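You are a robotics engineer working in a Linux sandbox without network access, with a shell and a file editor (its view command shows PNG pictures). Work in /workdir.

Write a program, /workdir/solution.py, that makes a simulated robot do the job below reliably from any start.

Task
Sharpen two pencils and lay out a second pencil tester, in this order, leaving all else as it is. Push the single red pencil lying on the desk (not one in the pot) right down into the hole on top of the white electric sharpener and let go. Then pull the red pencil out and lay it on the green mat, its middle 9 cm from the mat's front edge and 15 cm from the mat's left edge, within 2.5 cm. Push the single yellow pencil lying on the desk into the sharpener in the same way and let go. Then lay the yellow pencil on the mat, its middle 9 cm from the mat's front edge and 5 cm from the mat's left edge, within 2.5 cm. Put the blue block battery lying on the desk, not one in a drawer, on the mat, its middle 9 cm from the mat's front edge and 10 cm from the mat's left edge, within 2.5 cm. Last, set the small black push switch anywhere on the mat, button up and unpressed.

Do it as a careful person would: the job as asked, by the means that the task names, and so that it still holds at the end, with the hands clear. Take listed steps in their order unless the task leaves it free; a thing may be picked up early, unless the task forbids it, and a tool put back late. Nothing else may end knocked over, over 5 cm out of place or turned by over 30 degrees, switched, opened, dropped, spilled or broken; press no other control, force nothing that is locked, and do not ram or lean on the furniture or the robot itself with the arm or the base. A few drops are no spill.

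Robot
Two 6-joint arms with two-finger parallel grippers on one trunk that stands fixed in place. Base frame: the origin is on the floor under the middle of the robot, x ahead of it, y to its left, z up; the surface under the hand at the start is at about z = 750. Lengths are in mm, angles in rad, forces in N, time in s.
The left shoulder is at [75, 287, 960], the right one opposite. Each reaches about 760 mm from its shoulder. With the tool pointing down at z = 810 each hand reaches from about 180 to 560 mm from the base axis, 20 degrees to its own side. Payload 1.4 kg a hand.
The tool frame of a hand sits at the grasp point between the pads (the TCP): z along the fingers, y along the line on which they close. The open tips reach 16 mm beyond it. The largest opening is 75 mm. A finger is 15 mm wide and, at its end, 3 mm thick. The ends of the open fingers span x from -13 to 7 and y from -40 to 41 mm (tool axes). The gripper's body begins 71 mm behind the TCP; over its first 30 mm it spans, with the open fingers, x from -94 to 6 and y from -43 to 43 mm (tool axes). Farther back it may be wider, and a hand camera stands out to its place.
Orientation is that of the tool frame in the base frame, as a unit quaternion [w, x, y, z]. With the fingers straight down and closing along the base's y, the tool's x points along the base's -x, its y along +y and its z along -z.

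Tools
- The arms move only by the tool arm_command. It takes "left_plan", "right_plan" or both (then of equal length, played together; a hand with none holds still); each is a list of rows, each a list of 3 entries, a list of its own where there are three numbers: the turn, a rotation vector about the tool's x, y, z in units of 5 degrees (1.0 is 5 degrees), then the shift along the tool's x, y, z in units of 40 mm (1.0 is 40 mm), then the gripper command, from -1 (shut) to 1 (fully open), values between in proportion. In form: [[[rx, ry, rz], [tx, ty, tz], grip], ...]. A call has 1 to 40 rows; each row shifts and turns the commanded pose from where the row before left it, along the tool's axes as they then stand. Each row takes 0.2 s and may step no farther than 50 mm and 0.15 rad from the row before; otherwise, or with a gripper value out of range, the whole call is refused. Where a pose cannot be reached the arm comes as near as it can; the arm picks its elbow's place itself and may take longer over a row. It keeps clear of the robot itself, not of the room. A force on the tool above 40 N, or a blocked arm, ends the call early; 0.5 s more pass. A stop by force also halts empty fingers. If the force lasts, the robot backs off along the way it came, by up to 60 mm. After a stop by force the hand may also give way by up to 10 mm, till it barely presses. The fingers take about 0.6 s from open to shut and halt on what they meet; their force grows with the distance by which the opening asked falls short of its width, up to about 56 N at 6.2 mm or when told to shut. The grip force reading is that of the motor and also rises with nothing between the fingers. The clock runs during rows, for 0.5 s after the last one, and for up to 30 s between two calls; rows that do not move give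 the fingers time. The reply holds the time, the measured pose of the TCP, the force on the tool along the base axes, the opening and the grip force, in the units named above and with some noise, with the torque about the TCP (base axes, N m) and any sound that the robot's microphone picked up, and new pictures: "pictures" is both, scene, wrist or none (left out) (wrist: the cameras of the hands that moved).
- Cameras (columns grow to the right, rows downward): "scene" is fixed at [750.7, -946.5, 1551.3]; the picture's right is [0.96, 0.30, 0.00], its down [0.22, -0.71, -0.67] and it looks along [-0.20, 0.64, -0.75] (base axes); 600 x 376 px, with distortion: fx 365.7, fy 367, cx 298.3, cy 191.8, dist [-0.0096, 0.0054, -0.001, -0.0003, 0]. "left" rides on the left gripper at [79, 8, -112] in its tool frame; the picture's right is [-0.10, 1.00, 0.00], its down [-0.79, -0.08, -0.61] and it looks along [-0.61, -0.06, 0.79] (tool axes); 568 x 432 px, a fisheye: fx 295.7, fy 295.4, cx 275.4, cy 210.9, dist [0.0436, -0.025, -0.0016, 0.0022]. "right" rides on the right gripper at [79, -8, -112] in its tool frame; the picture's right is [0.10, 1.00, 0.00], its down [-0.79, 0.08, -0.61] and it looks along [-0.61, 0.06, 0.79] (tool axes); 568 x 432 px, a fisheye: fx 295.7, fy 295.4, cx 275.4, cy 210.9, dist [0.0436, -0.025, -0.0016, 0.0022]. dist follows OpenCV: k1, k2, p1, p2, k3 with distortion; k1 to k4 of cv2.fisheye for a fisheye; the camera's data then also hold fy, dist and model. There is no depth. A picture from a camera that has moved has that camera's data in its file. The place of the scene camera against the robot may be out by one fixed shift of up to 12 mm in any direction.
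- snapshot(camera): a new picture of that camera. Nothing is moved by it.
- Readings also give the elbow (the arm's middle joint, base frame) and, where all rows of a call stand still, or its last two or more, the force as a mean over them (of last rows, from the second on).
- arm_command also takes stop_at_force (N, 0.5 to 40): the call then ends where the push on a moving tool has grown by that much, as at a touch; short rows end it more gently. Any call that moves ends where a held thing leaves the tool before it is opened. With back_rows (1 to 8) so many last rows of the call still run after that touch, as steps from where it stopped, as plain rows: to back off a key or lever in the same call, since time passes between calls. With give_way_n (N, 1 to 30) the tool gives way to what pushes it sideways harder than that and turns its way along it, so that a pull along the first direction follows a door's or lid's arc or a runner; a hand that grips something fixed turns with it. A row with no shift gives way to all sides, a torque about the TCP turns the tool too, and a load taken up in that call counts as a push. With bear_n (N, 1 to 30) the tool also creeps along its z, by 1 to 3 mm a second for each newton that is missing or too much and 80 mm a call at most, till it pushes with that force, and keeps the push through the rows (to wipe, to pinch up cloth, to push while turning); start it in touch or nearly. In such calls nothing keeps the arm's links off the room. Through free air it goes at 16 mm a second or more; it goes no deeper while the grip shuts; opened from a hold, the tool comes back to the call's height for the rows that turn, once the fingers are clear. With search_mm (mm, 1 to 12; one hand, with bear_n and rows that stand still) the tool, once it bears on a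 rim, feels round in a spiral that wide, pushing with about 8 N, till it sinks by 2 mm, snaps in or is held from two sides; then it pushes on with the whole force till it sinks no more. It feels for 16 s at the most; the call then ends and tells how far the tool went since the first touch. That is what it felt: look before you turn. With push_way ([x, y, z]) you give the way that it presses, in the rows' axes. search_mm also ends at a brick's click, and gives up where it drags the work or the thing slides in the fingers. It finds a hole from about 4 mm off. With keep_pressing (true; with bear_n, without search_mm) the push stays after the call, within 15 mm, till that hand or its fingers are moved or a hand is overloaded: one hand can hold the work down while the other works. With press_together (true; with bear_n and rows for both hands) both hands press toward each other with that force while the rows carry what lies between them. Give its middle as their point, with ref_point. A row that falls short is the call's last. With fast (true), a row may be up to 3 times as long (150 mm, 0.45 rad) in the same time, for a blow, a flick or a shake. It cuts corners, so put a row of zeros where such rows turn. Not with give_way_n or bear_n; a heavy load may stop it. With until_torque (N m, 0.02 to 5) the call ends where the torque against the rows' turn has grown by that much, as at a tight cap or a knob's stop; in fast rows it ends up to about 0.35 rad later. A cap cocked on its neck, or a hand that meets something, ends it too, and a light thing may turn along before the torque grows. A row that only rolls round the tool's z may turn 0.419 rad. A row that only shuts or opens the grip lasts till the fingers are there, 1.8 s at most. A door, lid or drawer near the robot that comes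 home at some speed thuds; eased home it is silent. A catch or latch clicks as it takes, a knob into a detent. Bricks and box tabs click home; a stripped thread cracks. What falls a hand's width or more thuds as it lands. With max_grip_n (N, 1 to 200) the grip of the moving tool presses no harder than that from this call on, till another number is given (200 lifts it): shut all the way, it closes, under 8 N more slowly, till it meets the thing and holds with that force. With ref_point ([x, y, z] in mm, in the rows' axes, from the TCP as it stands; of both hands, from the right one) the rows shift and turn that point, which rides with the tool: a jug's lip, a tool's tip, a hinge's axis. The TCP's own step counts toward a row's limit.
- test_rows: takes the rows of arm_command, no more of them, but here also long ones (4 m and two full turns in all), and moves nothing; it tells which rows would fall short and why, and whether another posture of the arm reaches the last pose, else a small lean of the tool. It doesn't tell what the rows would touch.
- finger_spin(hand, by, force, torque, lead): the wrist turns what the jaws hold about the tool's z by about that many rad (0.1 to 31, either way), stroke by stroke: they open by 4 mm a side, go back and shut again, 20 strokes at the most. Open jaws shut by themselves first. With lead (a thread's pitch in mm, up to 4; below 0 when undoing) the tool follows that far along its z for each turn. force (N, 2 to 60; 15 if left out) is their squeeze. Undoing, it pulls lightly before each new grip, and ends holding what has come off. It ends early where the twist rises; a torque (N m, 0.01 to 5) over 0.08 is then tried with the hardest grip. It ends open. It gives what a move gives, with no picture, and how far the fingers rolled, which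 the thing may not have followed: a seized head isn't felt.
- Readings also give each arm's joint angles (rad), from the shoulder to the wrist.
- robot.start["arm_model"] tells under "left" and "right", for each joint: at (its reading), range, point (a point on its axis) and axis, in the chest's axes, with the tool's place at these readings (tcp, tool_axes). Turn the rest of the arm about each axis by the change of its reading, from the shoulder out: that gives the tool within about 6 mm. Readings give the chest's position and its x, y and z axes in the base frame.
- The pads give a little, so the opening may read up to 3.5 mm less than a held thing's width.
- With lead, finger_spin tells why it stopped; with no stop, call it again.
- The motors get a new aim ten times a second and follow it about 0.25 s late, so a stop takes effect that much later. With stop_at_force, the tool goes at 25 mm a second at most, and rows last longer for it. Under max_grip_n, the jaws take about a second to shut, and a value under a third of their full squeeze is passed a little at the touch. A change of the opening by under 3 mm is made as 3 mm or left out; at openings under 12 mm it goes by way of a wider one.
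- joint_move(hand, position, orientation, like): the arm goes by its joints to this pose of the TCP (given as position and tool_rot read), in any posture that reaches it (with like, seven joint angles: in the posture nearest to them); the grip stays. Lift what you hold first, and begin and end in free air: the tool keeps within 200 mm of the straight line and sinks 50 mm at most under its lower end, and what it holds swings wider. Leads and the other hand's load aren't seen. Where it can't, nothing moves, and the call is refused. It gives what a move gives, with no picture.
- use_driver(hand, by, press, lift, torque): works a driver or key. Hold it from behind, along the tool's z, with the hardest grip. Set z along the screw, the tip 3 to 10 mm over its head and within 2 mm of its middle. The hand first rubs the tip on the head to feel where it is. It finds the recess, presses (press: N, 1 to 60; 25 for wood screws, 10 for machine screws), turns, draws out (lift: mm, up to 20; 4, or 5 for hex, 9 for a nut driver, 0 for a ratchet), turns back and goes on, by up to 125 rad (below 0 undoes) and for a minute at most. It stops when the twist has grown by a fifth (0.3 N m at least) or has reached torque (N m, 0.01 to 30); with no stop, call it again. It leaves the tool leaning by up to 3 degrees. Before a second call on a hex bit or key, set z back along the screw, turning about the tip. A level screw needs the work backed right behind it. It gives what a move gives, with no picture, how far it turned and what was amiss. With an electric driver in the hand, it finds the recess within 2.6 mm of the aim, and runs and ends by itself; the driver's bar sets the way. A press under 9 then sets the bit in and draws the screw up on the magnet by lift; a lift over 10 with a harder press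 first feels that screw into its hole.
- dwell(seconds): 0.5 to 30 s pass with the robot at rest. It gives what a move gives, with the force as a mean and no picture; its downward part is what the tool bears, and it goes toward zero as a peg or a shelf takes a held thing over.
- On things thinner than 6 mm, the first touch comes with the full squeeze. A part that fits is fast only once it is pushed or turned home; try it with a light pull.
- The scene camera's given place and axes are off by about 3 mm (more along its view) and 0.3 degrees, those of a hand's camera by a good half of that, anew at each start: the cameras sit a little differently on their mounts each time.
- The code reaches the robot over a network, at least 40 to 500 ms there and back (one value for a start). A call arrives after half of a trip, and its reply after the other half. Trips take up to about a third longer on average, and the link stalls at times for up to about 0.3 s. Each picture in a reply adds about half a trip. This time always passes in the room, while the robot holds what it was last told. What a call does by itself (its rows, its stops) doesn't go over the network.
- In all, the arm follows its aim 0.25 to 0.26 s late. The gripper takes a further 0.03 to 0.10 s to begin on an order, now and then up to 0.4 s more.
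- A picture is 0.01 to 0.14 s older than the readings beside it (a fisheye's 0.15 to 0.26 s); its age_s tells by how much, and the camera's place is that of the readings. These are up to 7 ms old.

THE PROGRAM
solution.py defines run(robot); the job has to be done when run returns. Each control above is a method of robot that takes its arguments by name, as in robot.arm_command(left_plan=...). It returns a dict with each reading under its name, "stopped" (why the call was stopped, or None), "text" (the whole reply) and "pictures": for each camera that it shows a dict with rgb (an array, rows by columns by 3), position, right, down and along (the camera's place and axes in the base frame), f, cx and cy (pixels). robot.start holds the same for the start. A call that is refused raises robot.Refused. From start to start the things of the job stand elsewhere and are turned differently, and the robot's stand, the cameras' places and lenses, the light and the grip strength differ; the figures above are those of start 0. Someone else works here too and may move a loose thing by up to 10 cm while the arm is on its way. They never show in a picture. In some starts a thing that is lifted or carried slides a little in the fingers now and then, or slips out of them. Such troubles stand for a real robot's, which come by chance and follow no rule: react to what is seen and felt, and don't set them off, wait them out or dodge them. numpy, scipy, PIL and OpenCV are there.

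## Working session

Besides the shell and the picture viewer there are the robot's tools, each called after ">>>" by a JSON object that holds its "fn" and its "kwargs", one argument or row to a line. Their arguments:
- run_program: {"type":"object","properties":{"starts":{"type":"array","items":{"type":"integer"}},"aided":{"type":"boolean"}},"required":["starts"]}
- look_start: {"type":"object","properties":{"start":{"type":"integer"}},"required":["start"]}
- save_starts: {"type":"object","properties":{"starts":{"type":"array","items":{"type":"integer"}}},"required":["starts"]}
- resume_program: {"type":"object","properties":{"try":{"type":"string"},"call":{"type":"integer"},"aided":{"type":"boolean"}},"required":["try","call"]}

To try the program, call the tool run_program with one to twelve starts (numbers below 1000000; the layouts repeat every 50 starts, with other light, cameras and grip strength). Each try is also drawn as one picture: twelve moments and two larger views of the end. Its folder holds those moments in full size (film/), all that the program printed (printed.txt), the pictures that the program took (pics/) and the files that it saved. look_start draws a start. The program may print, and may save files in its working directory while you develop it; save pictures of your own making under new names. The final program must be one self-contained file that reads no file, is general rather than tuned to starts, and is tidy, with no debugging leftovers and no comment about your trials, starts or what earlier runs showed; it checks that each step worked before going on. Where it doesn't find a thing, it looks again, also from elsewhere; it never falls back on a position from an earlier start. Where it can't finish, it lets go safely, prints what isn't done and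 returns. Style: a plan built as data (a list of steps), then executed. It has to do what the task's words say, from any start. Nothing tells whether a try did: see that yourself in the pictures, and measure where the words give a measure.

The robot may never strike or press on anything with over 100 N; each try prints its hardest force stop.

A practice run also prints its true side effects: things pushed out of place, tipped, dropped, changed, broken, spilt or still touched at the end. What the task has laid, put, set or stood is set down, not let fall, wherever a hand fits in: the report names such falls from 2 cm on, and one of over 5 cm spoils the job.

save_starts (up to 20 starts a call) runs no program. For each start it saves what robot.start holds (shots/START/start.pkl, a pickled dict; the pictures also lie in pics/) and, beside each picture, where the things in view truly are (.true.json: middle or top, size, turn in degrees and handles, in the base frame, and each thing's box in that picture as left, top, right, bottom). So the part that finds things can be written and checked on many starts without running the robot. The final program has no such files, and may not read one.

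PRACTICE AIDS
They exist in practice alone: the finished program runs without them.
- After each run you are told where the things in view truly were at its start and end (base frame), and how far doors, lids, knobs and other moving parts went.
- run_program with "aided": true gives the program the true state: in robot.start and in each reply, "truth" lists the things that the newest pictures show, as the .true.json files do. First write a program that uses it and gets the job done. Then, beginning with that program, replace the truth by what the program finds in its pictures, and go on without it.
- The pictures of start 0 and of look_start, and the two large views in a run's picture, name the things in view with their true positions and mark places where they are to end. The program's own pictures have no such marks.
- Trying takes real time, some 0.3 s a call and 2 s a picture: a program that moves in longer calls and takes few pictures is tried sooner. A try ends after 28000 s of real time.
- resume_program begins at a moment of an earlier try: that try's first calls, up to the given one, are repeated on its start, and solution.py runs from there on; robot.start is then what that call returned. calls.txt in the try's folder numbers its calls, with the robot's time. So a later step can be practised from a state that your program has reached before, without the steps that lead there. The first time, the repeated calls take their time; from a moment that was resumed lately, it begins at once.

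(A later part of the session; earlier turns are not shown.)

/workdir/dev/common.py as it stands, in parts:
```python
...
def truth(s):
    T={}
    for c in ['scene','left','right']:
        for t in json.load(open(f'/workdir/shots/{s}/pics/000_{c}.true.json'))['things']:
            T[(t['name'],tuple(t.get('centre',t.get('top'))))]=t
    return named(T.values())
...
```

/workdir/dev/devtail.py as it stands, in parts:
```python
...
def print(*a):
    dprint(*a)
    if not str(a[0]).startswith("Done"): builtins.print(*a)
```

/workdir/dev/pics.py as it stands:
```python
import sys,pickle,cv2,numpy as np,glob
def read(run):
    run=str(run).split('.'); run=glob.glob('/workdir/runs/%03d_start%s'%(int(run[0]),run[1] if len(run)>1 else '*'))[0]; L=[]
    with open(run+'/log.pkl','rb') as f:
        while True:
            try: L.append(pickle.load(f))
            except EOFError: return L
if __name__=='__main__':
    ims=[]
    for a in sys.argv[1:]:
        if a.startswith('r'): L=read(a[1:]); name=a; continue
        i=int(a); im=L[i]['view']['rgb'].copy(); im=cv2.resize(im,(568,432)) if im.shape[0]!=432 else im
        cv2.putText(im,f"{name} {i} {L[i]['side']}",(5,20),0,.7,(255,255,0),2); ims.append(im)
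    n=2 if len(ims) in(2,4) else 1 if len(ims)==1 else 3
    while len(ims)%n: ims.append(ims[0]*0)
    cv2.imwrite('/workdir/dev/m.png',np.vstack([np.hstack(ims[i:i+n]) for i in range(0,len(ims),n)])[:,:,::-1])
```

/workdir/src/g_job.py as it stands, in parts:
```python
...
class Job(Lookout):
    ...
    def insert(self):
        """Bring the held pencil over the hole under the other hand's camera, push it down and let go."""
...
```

```bash
cd /workdir && cat dev/t19.py; python3 - <<'E'
import sys; sys.path.insert(0,'/workdir/dev')
import common
print(sorted([(int(common.truth(s)['switch']['centre'][0]),int(common.truth(s)['switch']['centre'][1]),int(common.truth(s)['switch']['yaw']),s) for s in range(50)])[:22])
import pics,glob
for d in sorted(glob.glob('/workdir/runs/01[2678]_*')):
    key=str(int(d.split('/')[-1][:3]))+'.'+d.split('start')[1]
    try: L=pics.read(key)
    except Exception: continue
    pos={}
    for i,e in enumerate(L):
        for t in e['truth'] or []:
            if t['name'] in('push switch','block battery','blunt pencil','electric pencil sharpener') and t['foot_top_z'][0]<750.6:
                k=t['name']+str(int(max(t['size']))); p=(*t['centre'][:2],t['yaw'])
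                if k in pos and abs(pos[k][0]-p[0])+abs(pos[k][1]-p[1])>12: print(key,i,k,pos[k],p)
                pos[k]=p
E
```

```text
import sys; sys.argv=[0,sys.argv[1],0]
__name__='x'; exec(open('/workdir/dev/t12.py').read())
J,room,M=setup(0); J.grip=True;J.spots=[(40,-200),(40,-100),(40,-260),(200,-100)];tg=J.mat_places(SWITCH,None)
room.places={}
for y in(-220,-90,30):
  for x in (175,185,195,205):
    o=[]
    for yaw in range(0,180,20):
        src=pose(turn(UP*np.radians(yaw)),[x,y,753]); G=choose_grip(room,SWITCH,src,tg)
        if G is None: o.append('   NONE    '); continue
        d=np.degrees(turn_of(src[:3,:3].T@G.source[:3,:3]))
        o.append('%s%+3.0f/%+3.0f/%+3.0f'%(G.arm.side[0],np.degrees(np.arcsin(G.hold[0,2])),d[0],d[2]))
    print(y,x,' '.join(o),flush=True)
[(195, -137, -72, 16), (202, -118, -145, 35), (202, -56, -82, 25), (205, -79, -137, 38), (206, -204, -114, 40), (211, -222, -168, 7), (211, 35, 19, 14), (212, 16, -108, 20), (217, -20, 62, 1), (221, -144, 176, 24), (223, -89, -144, 41), (223, 60, -9, 9), (225, -180, -23, 27), (230, -16, -65, 33), (240, -236, -1, 5), (243, -160, 166, 45), (243, -122, -171, 37), (246, -152, 139, 3), (248, -109, 107, 11), (258, -111, 51, 22), (260, -92, -154, 19), (262, -123, -143, 49)]
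12.1 2 block battery49 (374.0, 0.0, -90.0) (700.0, 185.0, -105.0)
12.1 3 block battery49 (700.0, 185.0, -105.0) (374.0, 0.0, -90.0)
12.1 3 block battery49 (374.0, 0.0, -90.0) (700.0, 185.0, -105.0)
12.1 4 block battery49 (700.0, 185.0, -105.0) (374.0, 0.0, -90.0)
12.1 5 block battery49 (374.0, 0.0, -90.0) (700.0, 185.0, -105.0)
12.1 6 block battery49 (700.0, 185.0, -105.0) (374.0, 0.0, -90.0)
12.1 6 block battery49 (374.0, 0.0, -90.0) (700.0, 185.0, -105.0)
12.1 7 block battery49 (700.0, 185.0, -105.0) (374.0, 0.0, -90.0)
12.1 7 block battery49 (374.0, 0.0, -90.0) (700.0, 185.0, -105.0)
12.1 8 block battery49 (700.0, 185.0, -105.0) (374.0, 0.0, -90.0)
12.1 10 block battery49 (374.0, 0.0, -90.0) (700.0, 185.0, -105.0)
12.1 11 block battery49 (700.0, 185.0, -105.0) (374.0, 0.0, -90.0)
12.1 13 block battery49 (374.0, 0.0, -90.0) (700.0, 185.0, -105.0)
12.1 14 block battery49 (700.0, 185.0, -105.0) (374.0, 0.0, -90.0)
12.1 14 block battery49 (374.0, 0.0, -90.0) (700.0, 185.0, -105.0)
12.1 15 block battery49 (700.0, 185.0, -105.0) (374.0, 0.0, -90.0)
12.1 15 block battery49 (374.0, 0.0, -90.0) (700.0, 185.0, -105.0)
12.1 16 block battery49 (700.0, 185.0, -105.0) (374.0, 0.0, -90.0)
12.1 16 block battery49 (374.0, 0.0, -90.0) (700.0, 185.0, -105.0)
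12.1 17 block battery49 (700.0, 185.0, -105.0) (374.0, 0.0, -90.0)
12.1 17 block battery49 (374.0, 0.0, -90.0) (700.0, 185.0, -105.0)
12.1 18 block battery49 (700.0, 185.0, -105.0) (374.0, 0.0, -90.0)
12.1 18 block battery49 (374.0, 0.0, -90.0) (700.0, 185.0, -105.0)
12.1 19 block battery49 (700.0, 185.0, -105.0) (374.0, 0.0, -90.0)
12.1 19 block battery49 (374.0, 0.0, -90.0) (700.0, 185.0, -105.0)
12.1 20 block battery49 (700.0, 185.0, -105.0) (374.0, 0.0, -90.0)
12.1 20 block battery49 (374.0, 0.0, -90.0) (700.0, 185.0, -105.0)
12.1 21 block battery49 (700.0, 185.0, -105.0) (374.0, 0.0, -90.0)
12.1 22 block battery49 (374.0, 0.0, -90.0) (700.0, 185.0, -105.0)
12.1 23 block battery49 (700.0, 185.0, -105.0) (374.0, 0.0, -90.0)
12.1 24 block battery49 (374.0, 0.0, -90.0) (700.0, 185.0, -105.0)
12.1 25 block battery49 (700.0, 185.0, -105.0) (374.0, 0.0, -90.0)
12.1 25 block battery49 (374.0, 0.0, -90.0) (700.0, 185.0, -105.0)
12.1 26 block battery49 (700.0, 185.0, -105.0) (374.0, 0.0, -90.0)
12.1 26 block battery49 (374.0, 0.0, -90.0) (700.0, 185.0, -105.0)
12.1 27 block battery49 (700.0, 185.0, -105.0) (374.0, 0.0, -90.0)
12.1 27 block battery49 (374.0, 0.0, -90.0) (700.0, 185.0, -105.0)
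12.1 28 block battery49 (700.0, 185.0, -105.0) (374.0, 0.0, -90.0)
12.1 28 block battery49 (374.0, 0.0, -90.0) (700.0, 185.0, -105.0)
12.1 29 block battery49 (700.0, 185.0, -105.0) (374.0, 0.0, -90.0)
12.1 29 block battery49 (374.0, 0.0, -90.0) (700.0, 185.0, -105.0)
12.1 30 block battery49 (700.0, 185.0, -105.0) (374.0, 0.0, -90.0)
12.1 30 block battery49 (374.0, 0.0, -90.0) (700.0, 185.0, -105.0)
12.1 31 block battery49 (700.0, 185.0, -105.0) (374.0, 0.0, -90.0)
12.1 31 block battery49 (374.0, 0.0, -90.0) (700.0, 185.0, -105.0)
12.1 32 block battery49 (700.0, 185.0, -105.0) (374.0, 0.0, -90.0)
12.1 32 block battery49 (374.0, 0.0, -90.0) (700.0, 185.0, -105.0)
12.1 33 block battery49 (700.0, 185.0, -105.0) (374.0, 0.0, -90.0)
12.1 35 block battery49 (374.0, 0.0, -90.0) (700.0, 185.0, -105.0)
12.1 39 push switch31 (217.0, -20.0, 62.0) (188.0, -89.0, 61.0)
12.2 5 block battery49 (406.0, -123.0, -135.0) (767.0, -223.0, -150.0)
12.2 6 block battery49 (767.0, -223.0, -150.0) (406.0, -123.0, -135.0)
12.2 7 block battery49 (406.0, -123.0, -135.0) (767.0, -223.0, -150.0)
12.2 8 block battery49 (767.0, -223.0, -150.0) (406.0, -123.0, -135.0)
12.2 8 block battery49 (406.0, -123.0, -135.0) (767.0, -223.0, -150.0)
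12.2 9 block battery49 (767.0, -223.0, -150.0) (406.0, -123.0, -135.0)
12.2 10 block battery49 (406.0, -123.0, -135.0) (767.0, -223.0, -150.0)
12.2 11 block battery49 (767.0, -223.0, -150.0) (406.0, -123.0, -135.0)
12.2 15 block battery49 (406.0, -123.0, -135.0) (767.0, -223.0, -150.0)
12.2 16 block battery49 (767.0, -223.0, -150.0) (406.0, -123.0, -135.0)
12.2 16 block battery49 (406.0, -123.0, -135.0) (767.0, -223.0, -150.0)
12.2 17 block battery49 (767.0, -223.0, -150.0) (406.0, -123.0, -135.0)
12.2 17 block battery49 (406.0, -123.0, -135.0) (767.0, -223.0, -150.0)
12.2 18 block battery49 (767.0, -223.0, -150.0) (406.0, -123.0, -135.0)
12.2 18 block battery49 (406.0, -123.0, -135.0) (767.0, -223.0, -150.0)
12.2 19 block battery49 (767.0, -223.0, -150.0) (406.0, -123.0, -135.0)
12.2 19 block battery49 (406.0, -123.0, -135.0) (767.0, -223.0, -150.0)
12.2 20 block battery49 (767.0, -223.0, -150.0) (406.0, -123.0, -135.0)
12.2 20 block battery49 (406.0, -123.0, -135.0) (767.0, -223.0, -150.0)
12.2 21 block battery49 (767.0, -223.0, -150.0) (406.0, -123.0, -135.0)
12.2 21 block battery49 (406.0, -123.0, -135.0) (767.0, -223.0, -150.0)
12.2 22 block battery49 (767.0, -223.0, -150.0) (406.0, -123.0, -135.0)
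12.2 22 block battery49 (406.0, -123.0, -135.0) (767.0, -223.0, -150.0)
12.2 23 block battery49 (767.0, -223.0, -150.0) (406.0, -123.0, -135.0)
12.2 23 block battery49 (406.0, -123.0, -135.0) (767.0, -223.0, -150.0)
12.2 24 block battery49 (767.0, -223.0, -150.0) (406.0, -123.0, -135.0)
12.2 24 block battery49 (406.0, -123.0, -135.0) (767.0, -223.0, -150.0)
12.2 25 block battery49 (767.0, -223.0, -150.0) (406.0, -123.0, -135.0)
12.2 25 block battery49 (406.0, -123.0, -135.0) (767.0, -223.0, -150.0)
12.2 26 block battery49 (767.0, -223.0, -150.0) (406.0, -123.0, -135.0)
12.2 26 block battery49 (406.0, -123.0, -135.0) (767.0, -223.0, -150.0)
12.2 27 block battery49 (767.0, -223.0, -150.0) (406.0, -123.0, -135.0)
12.2 27 block battery49 (406.0, -123.0, -135.0) (767.0, -223.0, -150.0)
12.2 28 block battery49 (767.0, -223.0, -150.0) (406.0, -123.0, -135.0)
12.2 28 block battery49 (406.0, -123.0, -135.0) (767.0, -223.0, -150.0)
12.2 29 block battery49 (767.0, -223.0, -150.0) (406.0, -123.0, -135.0)
12.2 29 block battery49 (406.0, -123.0, -135.0) (767.0, -223.0, -150.0)
12.2 30 block battery49 (767.0, -223.0, -150.0) (406.0, -123.0, -135.0)
12.2 30 block battery49 (406.0, -123.0, -135.0) (767.0, -223.0, -150.0)
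12.2 31 block battery49 (767.0, -223.0, -150.0) (406.0, -123.0, -135.0)
12.2 31 block battery49 (406.0, -123.0, -135.0) (767.0, -223.0, -150.0)
12.2 32 block battery49 (767.0, -223.0, -150.0) (406.0, -123.0, -135.0)
12.2 32 block battery49 (406.0, -123.0, -135.0) (767.0, -223.0, -150.0)
12.2 33 block battery49 (767.0, -223.0, -150.0) (406.0, -123.0, -135.0)
12.2 33 block battery49 (406.0, -123.0, -135.0) (767.0, -223.0, -150.0)
12.2 34 block battery49 (767.0, -223.0, -150.0) (406.0, -123.0, -135.0)
12.2 34 block battery49 (406.0, -123.0, -135.0) (767.0, -223.0, -150.0)
12.2 35 block battery49 (767.0, -223.0, -150.0) (406.0, -123.0, -135.0)
12.2 35 block battery49 (406.0, -123.0, -135.0) (767.0, -223.0, -150.0)
12.2 36 block battery49 (767.0, -223.0, -150.0) (406.0, -123.0, -135.0)
12.2 36 block battery49 (406.0, -123.0, -135.0) (767.0, -223.0, -150.0)
12.4 2 block battery49 (424.0, -150.0, -90.0) (750.0, 35.0, -105.0)
12.4 3 block battery49 (750.0, 35.0, -105.0) (424.0, -150.0, -90.0)
12.4 3 block battery49 (424.0, -150.0, -90.0) (750.0, 35.0, -105.0)
12.4 4 block battery49 (750.0, 35.0, -105.0) (424.0, -150.0, -90.0)
12.4 5 block battery49 (424.0, -150.0, -90.0) (750.0, 35.0, -105.0)
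12.4 6 block battery49 (750.0, 35.0, -105.0) (424.0, -150.0, -90.0)
12.4 7 block battery49 (424.0, -150.0, -90.0) (750.0, 35.0, -105.0)
12.4 8 block battery49 (750.0, 35.0, -105.0) (424.0, -150.0, -90.0)
12.4 10 block battery49 (424.0, -150.0, -90.0) (750.0, 35.0, -105.0)
12.4 11 block battery49 (750.0, 35.0, -105.0) (424.0, -150.0, -90.0)
12.4 11 block battery49 (424.0, -150.0, -90.0) (750.0, 35.0, -105.0)
12.4 12 block battery49 (750.0, 35.0, -105.0) (424.0, -150.0, -90.0)
12.4 12 block battery49 (424.0, -150.0, -90.0) (750.0, 35.0, -105.0)
12.4 13 block battery49 (750.0, 35.0, -105.0) (424.0, -150.0, -90.0)
12.4 13 block battery49 (424.0, -150.0, -90.0) (750.0, 35.0, -105.0)
12.4 14 block battery49 (750.0, 35.0, -105.0) (424.0, -150.0, -90.0)
12.4 14 block battery49 (424.0, -150.0, -90.0) (750.0, 35.0, -105.0)
12.4 15 block battery49 (750.0, 35.0, -105.0) (424.0, -150.0, -90.0)
12.4 15 block battery49 (424.0, -150.0, -90.0) (750.0, 35.0, -105.0)
12.4 16 block battery49 (750.0, 35.0, -105.0) (424.0, -150.0, -90.0)
12.4 16 block battery49 (424.0, -150.0, -90.0) (750.0, 35.0, -105.0)
12.4 17 block battery49 (750.0, 35.0, -105.0) (424.0, -150.0, -90.0)
12.4 17 block battery49 (424.0, -150.0, -90.0) (750.0, 35.0, -105.0)
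12.4 18 block battery49 (750.0, 35.0, -105.0) (424.0, -150.0, -90.0)
12.4 18 block battery49 (424.0, -150.0, -90.0) (750.0, 35.0, -105.0)
12.4 19 block battery49 (750.0, 35.0, -105.0) (424.0, -150.0, -90.0)
12.4 19 block battery49 (424.0, -150.0, -90.0) (750.0, 35.0, -105.0)
12.4 20 block battery49 (750.0, 35.0, -105.0) (424.0, -150.0, -90.0)
12.4 20 block battery49 (424.0, -150.0, -90.0) (750.0, 35.0, -105.0)
12.4 21 block battery49 (750.0, 35.0, -105.0) (424.0, -150.0, -90.0)
12.4 21 block battery49 (424.0, -150.0, -90.0) (750.0, 35.0, -105.0)
12.4 22 block battery49 (750.0, 35.0, -105.0) (424.0, -150.0, -90.0)
12.4 22 block battery49 (424.0, -150.0, -90.0) (750.0, 35.0, -105.0)
12.4 23 block battery49 (750.0, 35.0, -105.0) (424.0, -150.0, -90.0)
12.4 23 block battery49 (424.0, -150.0, -90.0) (750.0, 35.0, -105.0)
12.4 24 block battery49 (750.0, 35.0, -105.0) (424.0, -150.0, -90.0)
12.4 24 block battery49 (424.0, -150.0, -90.0) (750.0, 35.0, -105.0)
12.4 25 block battery49 (750.0, 35.0, -105.0) (424.0, -150.0, -90.0)
12.4 25 block battery49 (424.0, -150.0, -90.0) (750.0, 35.0, -105.0)
12.4 26 block battery49 (750.0, 35.0, -105.0) (424.0, -150.0, -90.0)
12.4 26 block battery49 (424.0, -150.0, -90.0) (750.0, 35.0, -105.0)
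12.4 27 block battery49 (750.0, 35.0, -105.0) (424.0, -150.0, -90.0)
12.4 27 block battery49 (424.0, -150.0, -90.0) (750.0, 35.0, -105.0)
12.4 28 block battery49 (750.0, 35.0, -105.0) (424.0, -150.0, -90.0)
12.4 28 block battery49 (424.0, -150.0, -90.0) (750.0, 35.0, -105.0)
12.4 29 block battery49 (750.0, 35.0, -105.0) (424.0, -150.0, -90.0)
12.4 29 block battery49 (424.0, -150.0, -90.0) (750.0, 35.0, -105.0)
12.4 30 block battery49 (750.0, 35.0, -105.0) (424.0, -150.0, -90.0)
12.4 30 block battery49 (424.0, -150.0, -90.0) (750.0, 35.0, -105.0)
12.4 31 block battery49 (750.0, 35.0, -105.0) (424.0, -150.0, -90.0)
12.4 31 block battery49 (424.0, -150.0, -90.0) (750.0, 35.0, -105.0)
12.4 32 block battery49 (750.0, 35.0, -105.0) (424.0, -150.0, -90.0)
12.4 32 block battery49 (424.0, -150.0, -90.0) (750.0, 35.0, -105.0)
12.4 33 block battery49 (750.0, 35.0, -105.0) (424.0, -150.0, -90.0)
12.4 33 block battery49 (424.0, -150.0, -90.0) (750.0, 35.0, -105.0)
12.4 34 block battery49 (750.0, 35.0, -105.0) (424.0, -150.0, -90.0)
12.4 34 block battery49 (424.0, -150.0, -90.0) (750.0, 35.0, -105.0)
12.4 35 block battery49 (750.0, 35.0, -105.0) (424.0, -150.0, -90.0)
12.4 35 block battery49 (424.0, -150.0, -90.0) (750.0, 35.0, -105.0)
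12.4 36 block battery49 (750.0, 35.0, -105.0) (424.0, -150.0, -90.0)
12.4 36 block battery49 (424.0, -150.0, -90.0) (750.0, 35.0, -105.0)
12.4 37 block battery49 (750.0, 35.0, -105.0) (424.0, -150.0, -90.0)
12.4 37 block battery49 (424.0, -150.0, -90.0) (750.0, 35.0, -105.0)
12.4 38 block battery49 (750.0, 35.0, -105.0) (424.0, -150.0, -90.0)
12.4 38 block battery49 (424.0, -150.0, -90.0) (750.0, 35.0, -105.0)
12.4 39 block battery49 (750.0, 35.0, -105.0) (424.0, -150.0, -90.0)
12.4 39 block battery49 (424.0, -150.0, -90.0) (750.0, 35.0, -105.0)
12.4 40 block battery49 (750.0, 35.0, -105.0) (424.0, -150.0, -90.0)
12.4 40 block battery49 (424.0, -150.0, -90.0) (750.0, 35.0, -105.0)
12.4 41 block battery49 (750.0, 35.0, -105.0) (424.0, -150.0, -90.0)
12.4 41 block battery49 (424.0, -150.0, -90.0) (750.0, 35.0, -105.0)
12.4 42 block battery49 (750.0, 35.0, -105.0) (424.0, -150.0, -90.0)
12.4 42 block battery49 (424.0, -150.0, -90.0) (750.0, 35.0, -105.0)
12.4 43 block battery49 (750.0, 35.0, -105.0) (424.0, -150.0, -90.0)
12.4 43 block battery49 (424.0, -150.0, -90.0) (750.0, 35.0, -105.0)
12.4 44 block battery49 (750.0, 35.0, -105.0) (424.0, -150.0, -90.0)
12.4 44 block battery49 (424.0, -150.0, -90.0) (750.0, 35.0, -105.0)
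12.4 45 block battery49 (750.0, 35.0, -105.0) (424.0, -150.0, -90.0)
12.4 45 block battery49 (424.0, -150.0, -90.0) (750.0, 35.0, -105.0)
12.4 46 block battery49 (750.0, 35.0, -105.0) (424.0, -150.0, -90.0)
12.4 46 block battery49 (424.0, -150.0, -90.0) (750.0, 35.0, -105.0)
12.4 47 block battery49 (750.0, 35.0, -105.0) (424.0, -150.0, -90.0)
12.4 47 block battery49 (424.0, -150.0, -90.0) (750.0, 35.0, -105.0)
12.4 48 block battery49 (750.0, 35.0, -105.0) (424.0, -150.0, -90.0)
12.4 48 block battery49 (424.0, -150.0, -90.0) (750.0, 35.0, -105.0)
12.4 49 block battery49 (750.0, 35.0, -105.0) (424.0, -150.0, -90.0)
12.4 49 block battery49 (424.0, -150.0, -90.0) (750.0, 35.0, -105.0)
12.4 50 block battery49 (750.0, 35.0, -105.0) (424.0, -150.0, -90.0)
12.4 50 block battery49 (424.0, -150.0, -90.0) (750.0, 35.0, -105.0)
12.4 51 block battery49 (750.0, 35.0, -105.0) (424.0, -150.0, -90.0)
12.4 51 block battery49 (424.0, -150.0, -90.0) (750.0, 35.0, -105.0)
12.4 52 block battery49 (750.0, 35.0, -105.0) (424.0, -150.0, -90.0)
12.4 52 block battery49 (424.0, -150.0, -90.0) (750.0, 35.0, -105.0)
12.4 53 block battery49 (750.0, 35.0, -105.0) (424.0, -150.0, -90.0)
12.4 53 block battery49 (424.0, -150.0, -90.0) (750.0, 35.0, -105.0)
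12.4 54 block battery49 (750.0, 35.0, -105.0) (424.0, -150.0, -90.0)
12.4 54 block battery49 (424.0, -150.0, -90.0) (750.0, 35.0, -105.0)
12.4 55 block battery49 (750.0, 35.0, -105.0) (424.0, -150.0, -90.0)
12.4 55 block battery49 (424.0, -150.0, -90.0) (750.0, 35.0, -105.0)
12.4 56 block battery49 (750.0, 35.0, -105.0) (424.0, -150.0, -90.0)
< truncated lines 216-1072 >
... 28 block battery49 (700.0, 135.0, -105.0) (374.0, -50.0, -90.0)
18.15 28 block battery49 (374.0, -50.0, -90.0) (700.0, 135.0, -105.0)
18.15 29 block battery49 (700.0, 135.0, -105.0) (374.0, -50.0, -90.0)
18.15 29 block battery49 (374.0, -50.0, -90.0) (700.0, 135.0, -105.0)
18.15 30 block battery49 (700.0, 135.0, -105.0) (374.0, -50.0, -90.0)
18.15 32 block battery49 (374.0, -50.0, -90.0) (700.0, 135.0, -105.0)
18.15 36 push switch31 (358.0, -6.0, -64.0) (355.0, 91.0, -76.0)
18.16 3 block battery49 (374.0, -100.0, -90.0) (700.0, 85.0, -105.0)
18.16 4 block battery49 (700.0, 85.0, -105.0) (374.0, -100.0, -90.0)
18.16 5 block battery49 (374.0, -100.0, -90.0) (700.0, 85.0, -105.0)
18.16 6 block battery49 (700.0, 85.0, -105.0) (374.0, -100.0, -90.0)
18.16 6 block battery49 (374.0, -100.0, -90.0) (700.0, 85.0, -105.0)
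18.16 7 block battery49 (700.0, 85.0, -105.0) (374.0, -100.0, -90.0)
18.16 7 block battery49 (374.0, -100.0, -90.0) (700.0, 85.0, -105.0)
18.16 8 block battery49 (700.0, 85.0, -105.0) (374.0, -100.0, -90.0)
18.16 8 block battery49 (374.0, -100.0, -90.0) (700.0, 85.0, -105.0)
18.16 9 block battery49 (700.0, 85.0, -105.0) (374.0, -100.0, -90.0)
18.16 11 block battery49 (374.0, -100.0, -90.0) (700.0, 85.0, -105.0)
18.16 12 block battery49 (700.0, 85.0, -105.0) (374.0, -100.0, -90.0)
18.16 12 block battery49 (374.0, -100.0, -90.0) (700.0, 85.0, -105.0)
18.16 13 block battery49 (700.0, 85.0, -105.0) (374.0, -100.0, -90.0)
18.16 13 block battery49 (374.0, -100.0, -90.0) (700.0, 85.0, -105.0)
18.16 14 block battery49 (700.0, 85.0, -105.0) (374.0, -100.0, -90.0)
18.16 14 block battery49 (374.0, -100.0, -90.0) (700.0, 85.0, -105.0)
18.16 15 block battery49 (700.0, 85.0, -105.0) (374.0, -100.0, -90.0)
18.16 15 block battery49 (374.0, -100.0, -90.0) (700.0, 85.0, -105.0)
18.16 16 block battery49 (700.0, 85.0, -105.0) (374.0, -100.0, -90.0)
18.16 16 block battery49 (374.0, -100.0, -90.0) (700.0, 85.0, -105.0)
18.16 17 block battery49 (700.0, 85.0, -105.0) (374.0, -100.0, -90.0)
18.16 17 block battery49 (374.0, -100.0, -90.0) (700.0, 85.0, -105.0)
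18.16 18 block battery49 (700.0, 85.0, -105.0) (374.0, -100.0, -90.0)
18.16 18 block battery49 (374.0, -100.0, -90.0) (700.0, 85.0, -105.0)
18.16 19 block battery49 (700.0, 85.0, -105.0) (374.0, -100.0, -90.0)
18.16 19 block battery49 (374.0, -100.0, -90.0) (700.0, 85.0, -105.0)
18.16 20 block battery49 (700.0, 85.0, -105.0) (374.0, -100.0, -90.0)
18.16 20 block battery49 (374.0, -100.0, -90.0) (700.0, 85.0, -105.0)
18.16 21 block battery49 (700.0, 85.0, -105.0) (374.0, -100.0, -90.0)
18.16 21 block battery49 (374.0, -100.0, -90.0) (700.0, 85.0, -105.0)
18.16 22 block battery49 (700.0, 85.0, -105.0) (374.0, -100.0, -90.0)
18.16 22 block battery49 (374.0, -100.0, -90.0) (700.0, 85.0, -105.0)
18.16 23 block battery49 (700.0, 85.0, -105.0) (374.0, -100.0, -90.0)
18.16 23 block battery49 (374.0, -100.0, -90.0) (700.0, 85.0, -105.0)
18.16 24 block battery49 (700.0, 85.0, -105.0) (374.0, -100.0, -90.0)
18.16 24 block battery49 (374.0, -100.0, -90.0) (700.0, 85.0, -105.0)
18.16 25 block battery49 (700.0, 85.0, -105.0) (374.0, -100.0, -90.0)
18.16 25 block battery49 (374.0, -100.0, -90.0) (700.0, 85.0, -105.0)
18.16 26 block battery49 (700.0, 85.0, -105.0) (374.0, -100.0, -90.0)
18.16 26 block battery49 (374.0, -100.0, -90.0) (700.0, 85.0, -105.0)
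18.16 27 block battery49 (700.0, 85.0, -105.0) (374.0, -100.0, -90.0)
18.16 27 block battery49 (374.0, -100.0, -90.0) (700.0, 85.0, -105.0)
18.16 28 block battery49 (700.0, 85.0, -105.0) (374.0, -100.0, -90.0)
18.16 28 block battery49 (374.0, -100.0, -90.0) (700.0, 85.0, -105.0)
18.16 29 block battery49 (700.0, 85.0, -105.0) (374.0, -100.0, -90.0)
18.16 29 block battery49 (374.0, -100.0, -90.0) (700.0, 85.0, -105.0)
18.16 30 block battery49 (700.0, 85.0, -105.0) (374.0, -100.0, -90.0)
18.16 30 block battery49 (374.0, -100.0, -90.0) (700.0, 85.0, -105.0)
18.16 31 block battery49 (700.0, 85.0, -105.0) (374.0, -100.0, -90.0)
18.16 33 block battery49 (374.0, -100.0, -90.0) (700.0, 85.0, -105.0)
18.17 6 block battery49 (406.0, -123.0, -135.0) (767.0, -223.0, -150.0)
18.17 7 block battery49 (767.0, -223.0, -150.0) (406.0, -123.0, -135.0)
18.17 7 block battery49 (406.0, -123.0, -135.0) (767.0, -223.0, -150.0)
18.17 8 block battery49 (767.0, -223.0, -150.0) (406.0, -123.0, -135.0)
18.17 8 block battery49 (406.0, -123.0, -135.0) (767.0, -223.0, -150.0)
18.17 9 block battery49 (767.0, -223.0, -150.0) (406.0, -123.0, -135.0)
18.17 9 block battery49 (406.0, -123.0, -135.0) (767.0, -223.0, -150.0)
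18.17 10 block battery49 (767.0, -223.0, -150.0) (406.0, -123.0, -135.0)
18.17 10 block battery49 (406.0, -123.0, -135.0) (767.0, -223.0, -150.0)
18.17 11 block battery49 (767.0, -223.0, -150.0) (406.0, -123.0, -135.0)
18.17 11 block battery49 (406.0, -123.0, -135.0) (767.0, -223.0, -150.0)
18.17 12 block battery49 (767.0, -223.0, -150.0) (406.0, -123.0, -135.0)
18.17 12 block battery49 (406.0, -123.0, -135.0) (767.0, -223.0, -150.0)
18.17 13 block battery49 (767.0, -223.0, -150.0) (406.0, -123.0, -135.0)
18.17 13 block battery49 (406.0, -123.0, -135.0) (767.0, -223.0, -150.0)
18.17 14 block battery49 (767.0, -223.0, -150.0) (406.0, -123.0, -135.0)
18.17 14 block battery49 (406.0, -123.0, -135.0) (767.0, -223.0, -150.0)
18.17 15 block battery49 (767.0, -223.0, -150.0) (406.0, -123.0, -135.0)
18.17 15 block battery49 (406.0, -123.0, -135.0) (767.0, -223.0, -150.0)
18.17 16 block battery49 (767.0, -223.0, -150.0) (406.0, -123.0, -135.0)
18.17 16 block battery49 (406.0, -123.0, -135.0) (767.0, -223.0, -150.0)
18.17 17 block battery49 (767.0, -223.0, -150.0) (406.0, -123.0, -135.0)
18.17 17 block battery49 (406.0, -123.0, -135.0) (767.0, -223.0, -150.0)
18.17 18 block battery49 (767.0, -223.0, -150.0) (406.0, -123.0, -135.0)
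18.17 18 block battery49 (406.0, -123.0, -135.0) (767.0, -223.0, -150.0)
18.17 19 block battery49 (767.0, -223.0, -150.0) (406.0, -123.0, -135.0)
18.17 19 block battery49 (406.0, -123.0, -135.0) (767.0, -223.0, -150.0)
18.17 20 block battery49 (767.0, -223.0, -150.0) (406.0, -123.0, -135.0)
18.17 20 block battery49 (406.0, -123.0, -135.0) (767.0, -223.0, -150.0)
18.17 21 block battery49 (767.0, -223.0, -150.0) (406.0, -123.0, -135.0)
18.17 21 block battery49 (406.0, -123.0, -135.0) (767.0, -223.0, -150.0)
18.17 22 block battery49 (767.0, -223.0, -150.0) (406.0, -123.0, -135.0)
18.17 22 block battery49 (406.0, -123.0, -135.0) (767.0, -223.0, -150.0)
18.17 23 block battery49 (767.0, -223.0, -150.0) (406.0, -123.0, -135.0)
18.17 23 block battery49 (406.0, -123.0, -135.0) (767.0, -223.0, -150.0)
18.17 24 block battery49 (767.0, -223.0, -150.0) (406.0, -123.0, -135.0)
18.17 24 block battery49 (406.0, -123.0, -135.0) (767.0, -223.0, -150.0)
18.17 25 block battery49 (767.0, -223.0, -150.0) (406.0, -123.0, -135.0)
18.17 25 block battery49 (406.0, -123.0, -135.0) (767.0, -223.0, -150.0)
18.17 26 block battery49 (767.0, -223.0, -150.0) (406.0, -123.0, -135.0)
18.17 26 block battery49 (406.0, -123.0, -135.0) (767.0, -223.0, -150.0)
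18.17 27 block battery49 (767.0, -223.0, -150.0) (406.0, -123.0, -135.0)
18.17 27 block battery49 (406.0, -123.0, -135.0) (767.0, -223.0, -150.0)
18.17 28 block battery49 (767.0, -223.0, -150.0) (406.0, -123.0, -135.0)
18.17 28 block battery49 (406.0, -123.0, -135.0) (767.0, -223.0, -150.0)
18.17 29 block battery49 (767.0, -223.0, -150.0) (406.0, -123.0, -135.0)
18.17 29 block battery49 (406.0, -123.0, -135.0) (767.0, -223.0, -150.0)
18.17 30 block battery49 (767.0, -223.0, -150.0) (406.0, -123.0, -135.0)
18.17 30 block battery49 (406.0, -123.0, -135.0) (767.0, -223.0, -150.0)
18.17 31 block battery49 (767.0, -223.0, -150.0) (406.0, -123.0, -135.0)
18.17 31 block battery49 (406.0, -123.0, -135.0) (767.0, -223.0, -150.0)
18.17 32 block battery49 (767.0, -223.0, -150.0) (406.0, -123.0, -135.0)
18.17 32 block battery49 (406.0, -123.0, -135.0) (767.0, -223.0, -150.0)
18.17 33 block battery49 (767.0, -223.0, -150.0) (406.0, -123.0, -135.0)
18.17 33 block battery49 (406.0, -123.0, -135.0) (767.0, -223.0, -150.0)
18.18 5 block battery49 (374.0, -50.0, -90.0) (700.0, 135.0, -105.0)
18.18 6 block battery49 (700.0, 135.0, -105.0) (374.0, -50.0, -90.0)
18.18 6 block battery49 (374.0, -50.0, -90.0) (700.0, 135.0, -105.0)
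18.18 7 block battery49 (700.0, 135.0, -105.0) (374.0, -50.0, -90.0)
18.18 10 block battery49 (374.0, -50.0, -90.0) (700.0, 135.0, -105.0)
18.18 11 block battery49 (700.0, 135.0, -105.0) (374.0, -50.0, -90.0)
18.18 11 block battery49 (374.0, -50.0, -90.0) (700.0, 135.0, -105.0)
18.18 12 block battery49 (700.0, 135.0, -105.0) (374.0, -50.0, -90.0)
18.18 12 block battery49 (374.0, -50.0, -90.0) (700.0, 135.0, -105.0)
18.18 13 block battery49 (700.0, 135.0, -105.0) (374.0, -50.0, -90.0)
18.18 13 block battery49 (374.0, -50.0, -90.0) (700.0, 135.0, -105.0)
18.18 14 block battery49 (700.0, 135.0, -105.0) (374.0, -50.0, -90.0)
18.18 14 block battery49 (374.0, -50.0, -90.0) (700.0, 135.0, -105.0)
18.18 15 block battery49 (700.0, 135.0, -105.0) (374.0, -50.0, -90.0)
18.18 15 block battery49 (374.0, -50.0, -90.0) (700.0, 135.0, -105.0)
18.18 16 block battery49 (700.0, 135.0, -105.0) (374.0, -50.0, -90.0)
18.18 16 block battery49 (374.0, -50.0, -90.0) (700.0, 135.0, -105.0)
18.18 17 block battery49 (700.0, 135.0, -105.0) (374.0, -50.0, -90.0)
18.18 21 block battery49 (374.0, -50.0, -90.0) (700.0, 135.0, -105.0)
18.18 22 block battery49 (700.0, 135.0, -105.0) (374.0, -50.0, -90.0)
18.18 22 block battery49 (374.0, -50.0, -90.0) (700.0, 135.0, -105.0)
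18.18 23 block battery49 (700.0, 135.0, -105.0) (374.0, -50.0, -90.0)
18.18 23 block battery49 (374.0, -50.0, -90.0) (700.0, 135.0, -105.0)
18.18 24 block battery49 (700.0, 135.0, -105.0) (374.0, -50.0, -90.0)
18.18 24 block battery49 (374.0, -50.0, -90.0) (700.0, 135.0, -105.0)
18.18 25 block battery49 (700.0, 135.0, -105.0) (374.0, -50.0, -90.0)
18.18 25 block battery49 (374.0, -50.0, -90.0) (700.0, 135.0, -105.0)
18.18 26 block battery49 (700.0, 135.0, -105.0) (374.0, -50.0, -90.0)
18.18 26 block battery49 (374.0, -50.0, -90.0) (700.0, 135.0, -105.0)
18.18 27 block battery49 (700.0, 135.0, -105.0) (374.0, -50.0, -90.0)
18.18 27 block battery49 (374.0, -50.0, -90.0) (700.0, 135.0, -105.0)
18.18 28 block battery49 (700.0, 135.0, -105.0) (374.0, -50.0, -90.0)
18.18 28 block battery49 (374.0, -50.0, -90.0) (700.0, 135.0, -105.0)
18.18 29 block battery49 (700.0, 135.0, -105.0) (374.0, -50.0, -90.0)
18.18 29 block battery49 (374.0, -50.0, -90.0) (700.0, 135.0, -105.0)
18.18 30 block battery49 (700.0, 135.0, -105.0) (374.0, -50.0, -90.0)
18.18 32 block battery49 (374.0, -50.0, -90.0) (700.0, 135.0, -105.0)
18.7 2 block battery49 (424.0, -150.0, -90.0) (750.0, 35.0, -105.0)
18.7 3 block battery49 (750.0, 35.0, -105.0) (424.0, -150.0, -90.0)
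18.7 3 block battery49 (424.0, -150.0, -90.0) (750.0, 35.0, -105.0)
18.7 4 block battery49 (750.0, 35.0, -105.0) (424.0, -150.0, -90.0)
18.7 4 block battery49 (424.0, -150.0, -90.0) (750.0, 35.0, -105.0)
18.7 5 block battery49 (750.0, 35.0, -105.0) (424.0, -150.0, -90.0)
18.7 7 block battery49 (424.0, -150.0, -90.0) (750.0, 35.0, -105.0)
18.7 8 block battery49 (750.0, 35.0, -105.0) (424.0, -150.0, -90.0)
18.7 10 block battery49 (424.0, -150.0, -90.0) (750.0, 35.0, -105.0)
18.7 11 block battery49 (750.0, 35.0, -105.0) (424.0, -150.0, -90.0)
18.7 11 block battery49 (424.0, -150.0, -90.0) (750.0, 35.0, -105.0)
18.7 12 block battery49 (750.0, 35.0, -105.0) (424.0, -150.0, -90.0)
18.7 12 block battery49 (424.0, -150.0, -90.0) (750.0, 35.0, -105.0)
18.7 13 block battery49 (750.0, 35.0, -105.0) (424.0, -150.0, -90.0)
18.7 13 block battery49 (424.0, -150.0, -90.0) (750.0, 35.0, -105.0)
18.7 14 block battery49 (750.0, 35.0, -105.0) (424.0, -150.0, -90.0)
18.7 14 block battery49 (424.0, -150.0, -90.0) (750.0, 35.0, -105.0)
18.7 15 block battery49 (750.0, 35.0, -105.0) (424.0, -150.0, -90.0)
18.7 15 block battery49 (424.0, -150.0, -90.0) (750.0, 35.0, -105.0)
18.7 16 block battery49 (750.0, 35.0, -105.0) (424.0, -150.0, -90.0)
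18.7 16 block battery49 (424.0, -150.0, -90.0) (750.0, 35.0, -105.0)
18.7 17 block battery49 (750.0, 35.0, -105.0) (424.0, -150.0, -90.0)
18.7 17 block battery49 (424.0, -150.0, -90.0) (750.0, 35.0, -105.0)
18.7 18 block battery49 (750.0, 35.0, -105.0) (424.0, -150.0, -90.0)
18.7 18 block battery49 (424.0, -150.0, -90.0) (750.0, 35.0, -105.0)
18.7 19 block battery49 (750.0, 35.0, -105.0) (424.0, -150.0, -90.0)
18.7 19 block battery49 (424.0, -150.0, -90.0) (750.0, 35.0, -105.0)
18.7 20 block battery49 (750.0, 35.0, -105.0) (424.0, -150.0, -90.0)
18.7 20 block battery49 (424.0, -150.0, -90.0) (750.0, 35.0, -105.0)
18.7 21 block battery49 (750.0, 35.0, -105.0) (424.0, -150.0, -90.0)
18.7 22 block battery49 (424.0, -150.0, -90.0) (750.0, 35.0, -105.0)
18.7 23 block battery49 (750.0, 35.0, -105.0) (424.0, -150.0, -90.0)
18.7 23 block battery49 (424.0, -150.0, -90.0) (750.0, 35.0, -105.0)
18.7 24 block battery49 (750.0, 35.0, -105.0) (424.0, -150.0, -90.0)
18.7 25 block battery49 (424.0, -150.0, -90.0) (750.0, 35.0, -105.0)
18.7 26 block battery49 (750.0, 35.0, -105.0) (424.0, -150.0, -90.0)
18.7 26 block battery49 (424.0, -150.0, -90.0) (750.0, 35.0, -105.0)
18.7 27 block battery49 (750.0, 35.0, -105.0) (424.0, -150.0, -90.0)
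18.7 27 block battery49 (424.0, -150.0, -90.0) (750.0, 35.0, -105.0)
18.7 28 block battery49 (750.0, 35.0, -105.0) (424.0, -150.0, -90.0)
18.7 28 block battery49 (424.0, -150.0, -90.0) (750.0, 35.0, -105.0)
18.7 29 block battery49 (750.0, 35.0, -105.0) (424.0, -150.0, -90.0)
18.7 29 block battery49 (424.0, -150.0, -90.0) (750.0, 35.0, -105.0)
18.7 30 block battery49 (750.0, 35.0, -105.0) (424.0, -150.0, -90.0)
18.7 30 block battery49 (424.0, -150.0, -90.0) (750.0, 35.0, -105.0)
18.7 31 block battery49 (750.0, 35.0, -105.0) (424.0, -150.0, -90.0)
18.7 31 block battery49 (424.0, -150.0, -90.0) (750.0, 35.0, -105.0)
18.7 32 block battery49 (750.0, 35.0, -105.0) (424.0, -150.0, -90.0)
18.7 32 block battery49 (424.0, -150.0, -90.0) (750.0, 35.0, -105.0)
18.7 33 block battery49 (750.0, 35.0, -105.0) (424.0, -150.0, -90.0)
18.7 33 block battery49 (424.0, -150.0, -90.0) (750.0, 35.0, -105.0)
18.7 34 block battery49 (750.0, 35.0, -105.0) (424.0, -150.0, -90.0)
18.7 34 block battery49 (424.0, -150.0, -90.0) (750.0, 35.0, -105.0)
18.7 35 block battery49 (750.0, 35.0, -105.0) (424.0, -150.0, -90.0)
18.7 35 block battery49 (424.0, -150.0, -90.0) (750.0, 35.0, -105.0)
18.7 36 block battery49 (750.0, 35.0, -105.0) (424.0, -150.0, -90.0)
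18.7 36 block battery49 (424.0, -150.0, -90.0) (750.0, 35.0, -105.0)
18.7 37 block battery49 (750.0, 35.0, -105.0) (424.0, -150.0, -90.0)
18.7 37 block battery49 (424.0, -150.0, -90.0) (750.0, 35.0, -105.0)
18.7 38 block battery49 (750.0, 35.0, -105.0) (424.0, -150.0, -90.0)
18.7 38 block battery49 (424.0, -150.0, -90.0) (750.0, 35.0, -105.0)
18.7 39 block battery49 (750.0, 35.0, -105.0) (424.0, -150.0, -90.0)
18.7 41 block battery49 (424.0, -150.0, -90.0) (750.0, 35.0, -105.0)
```

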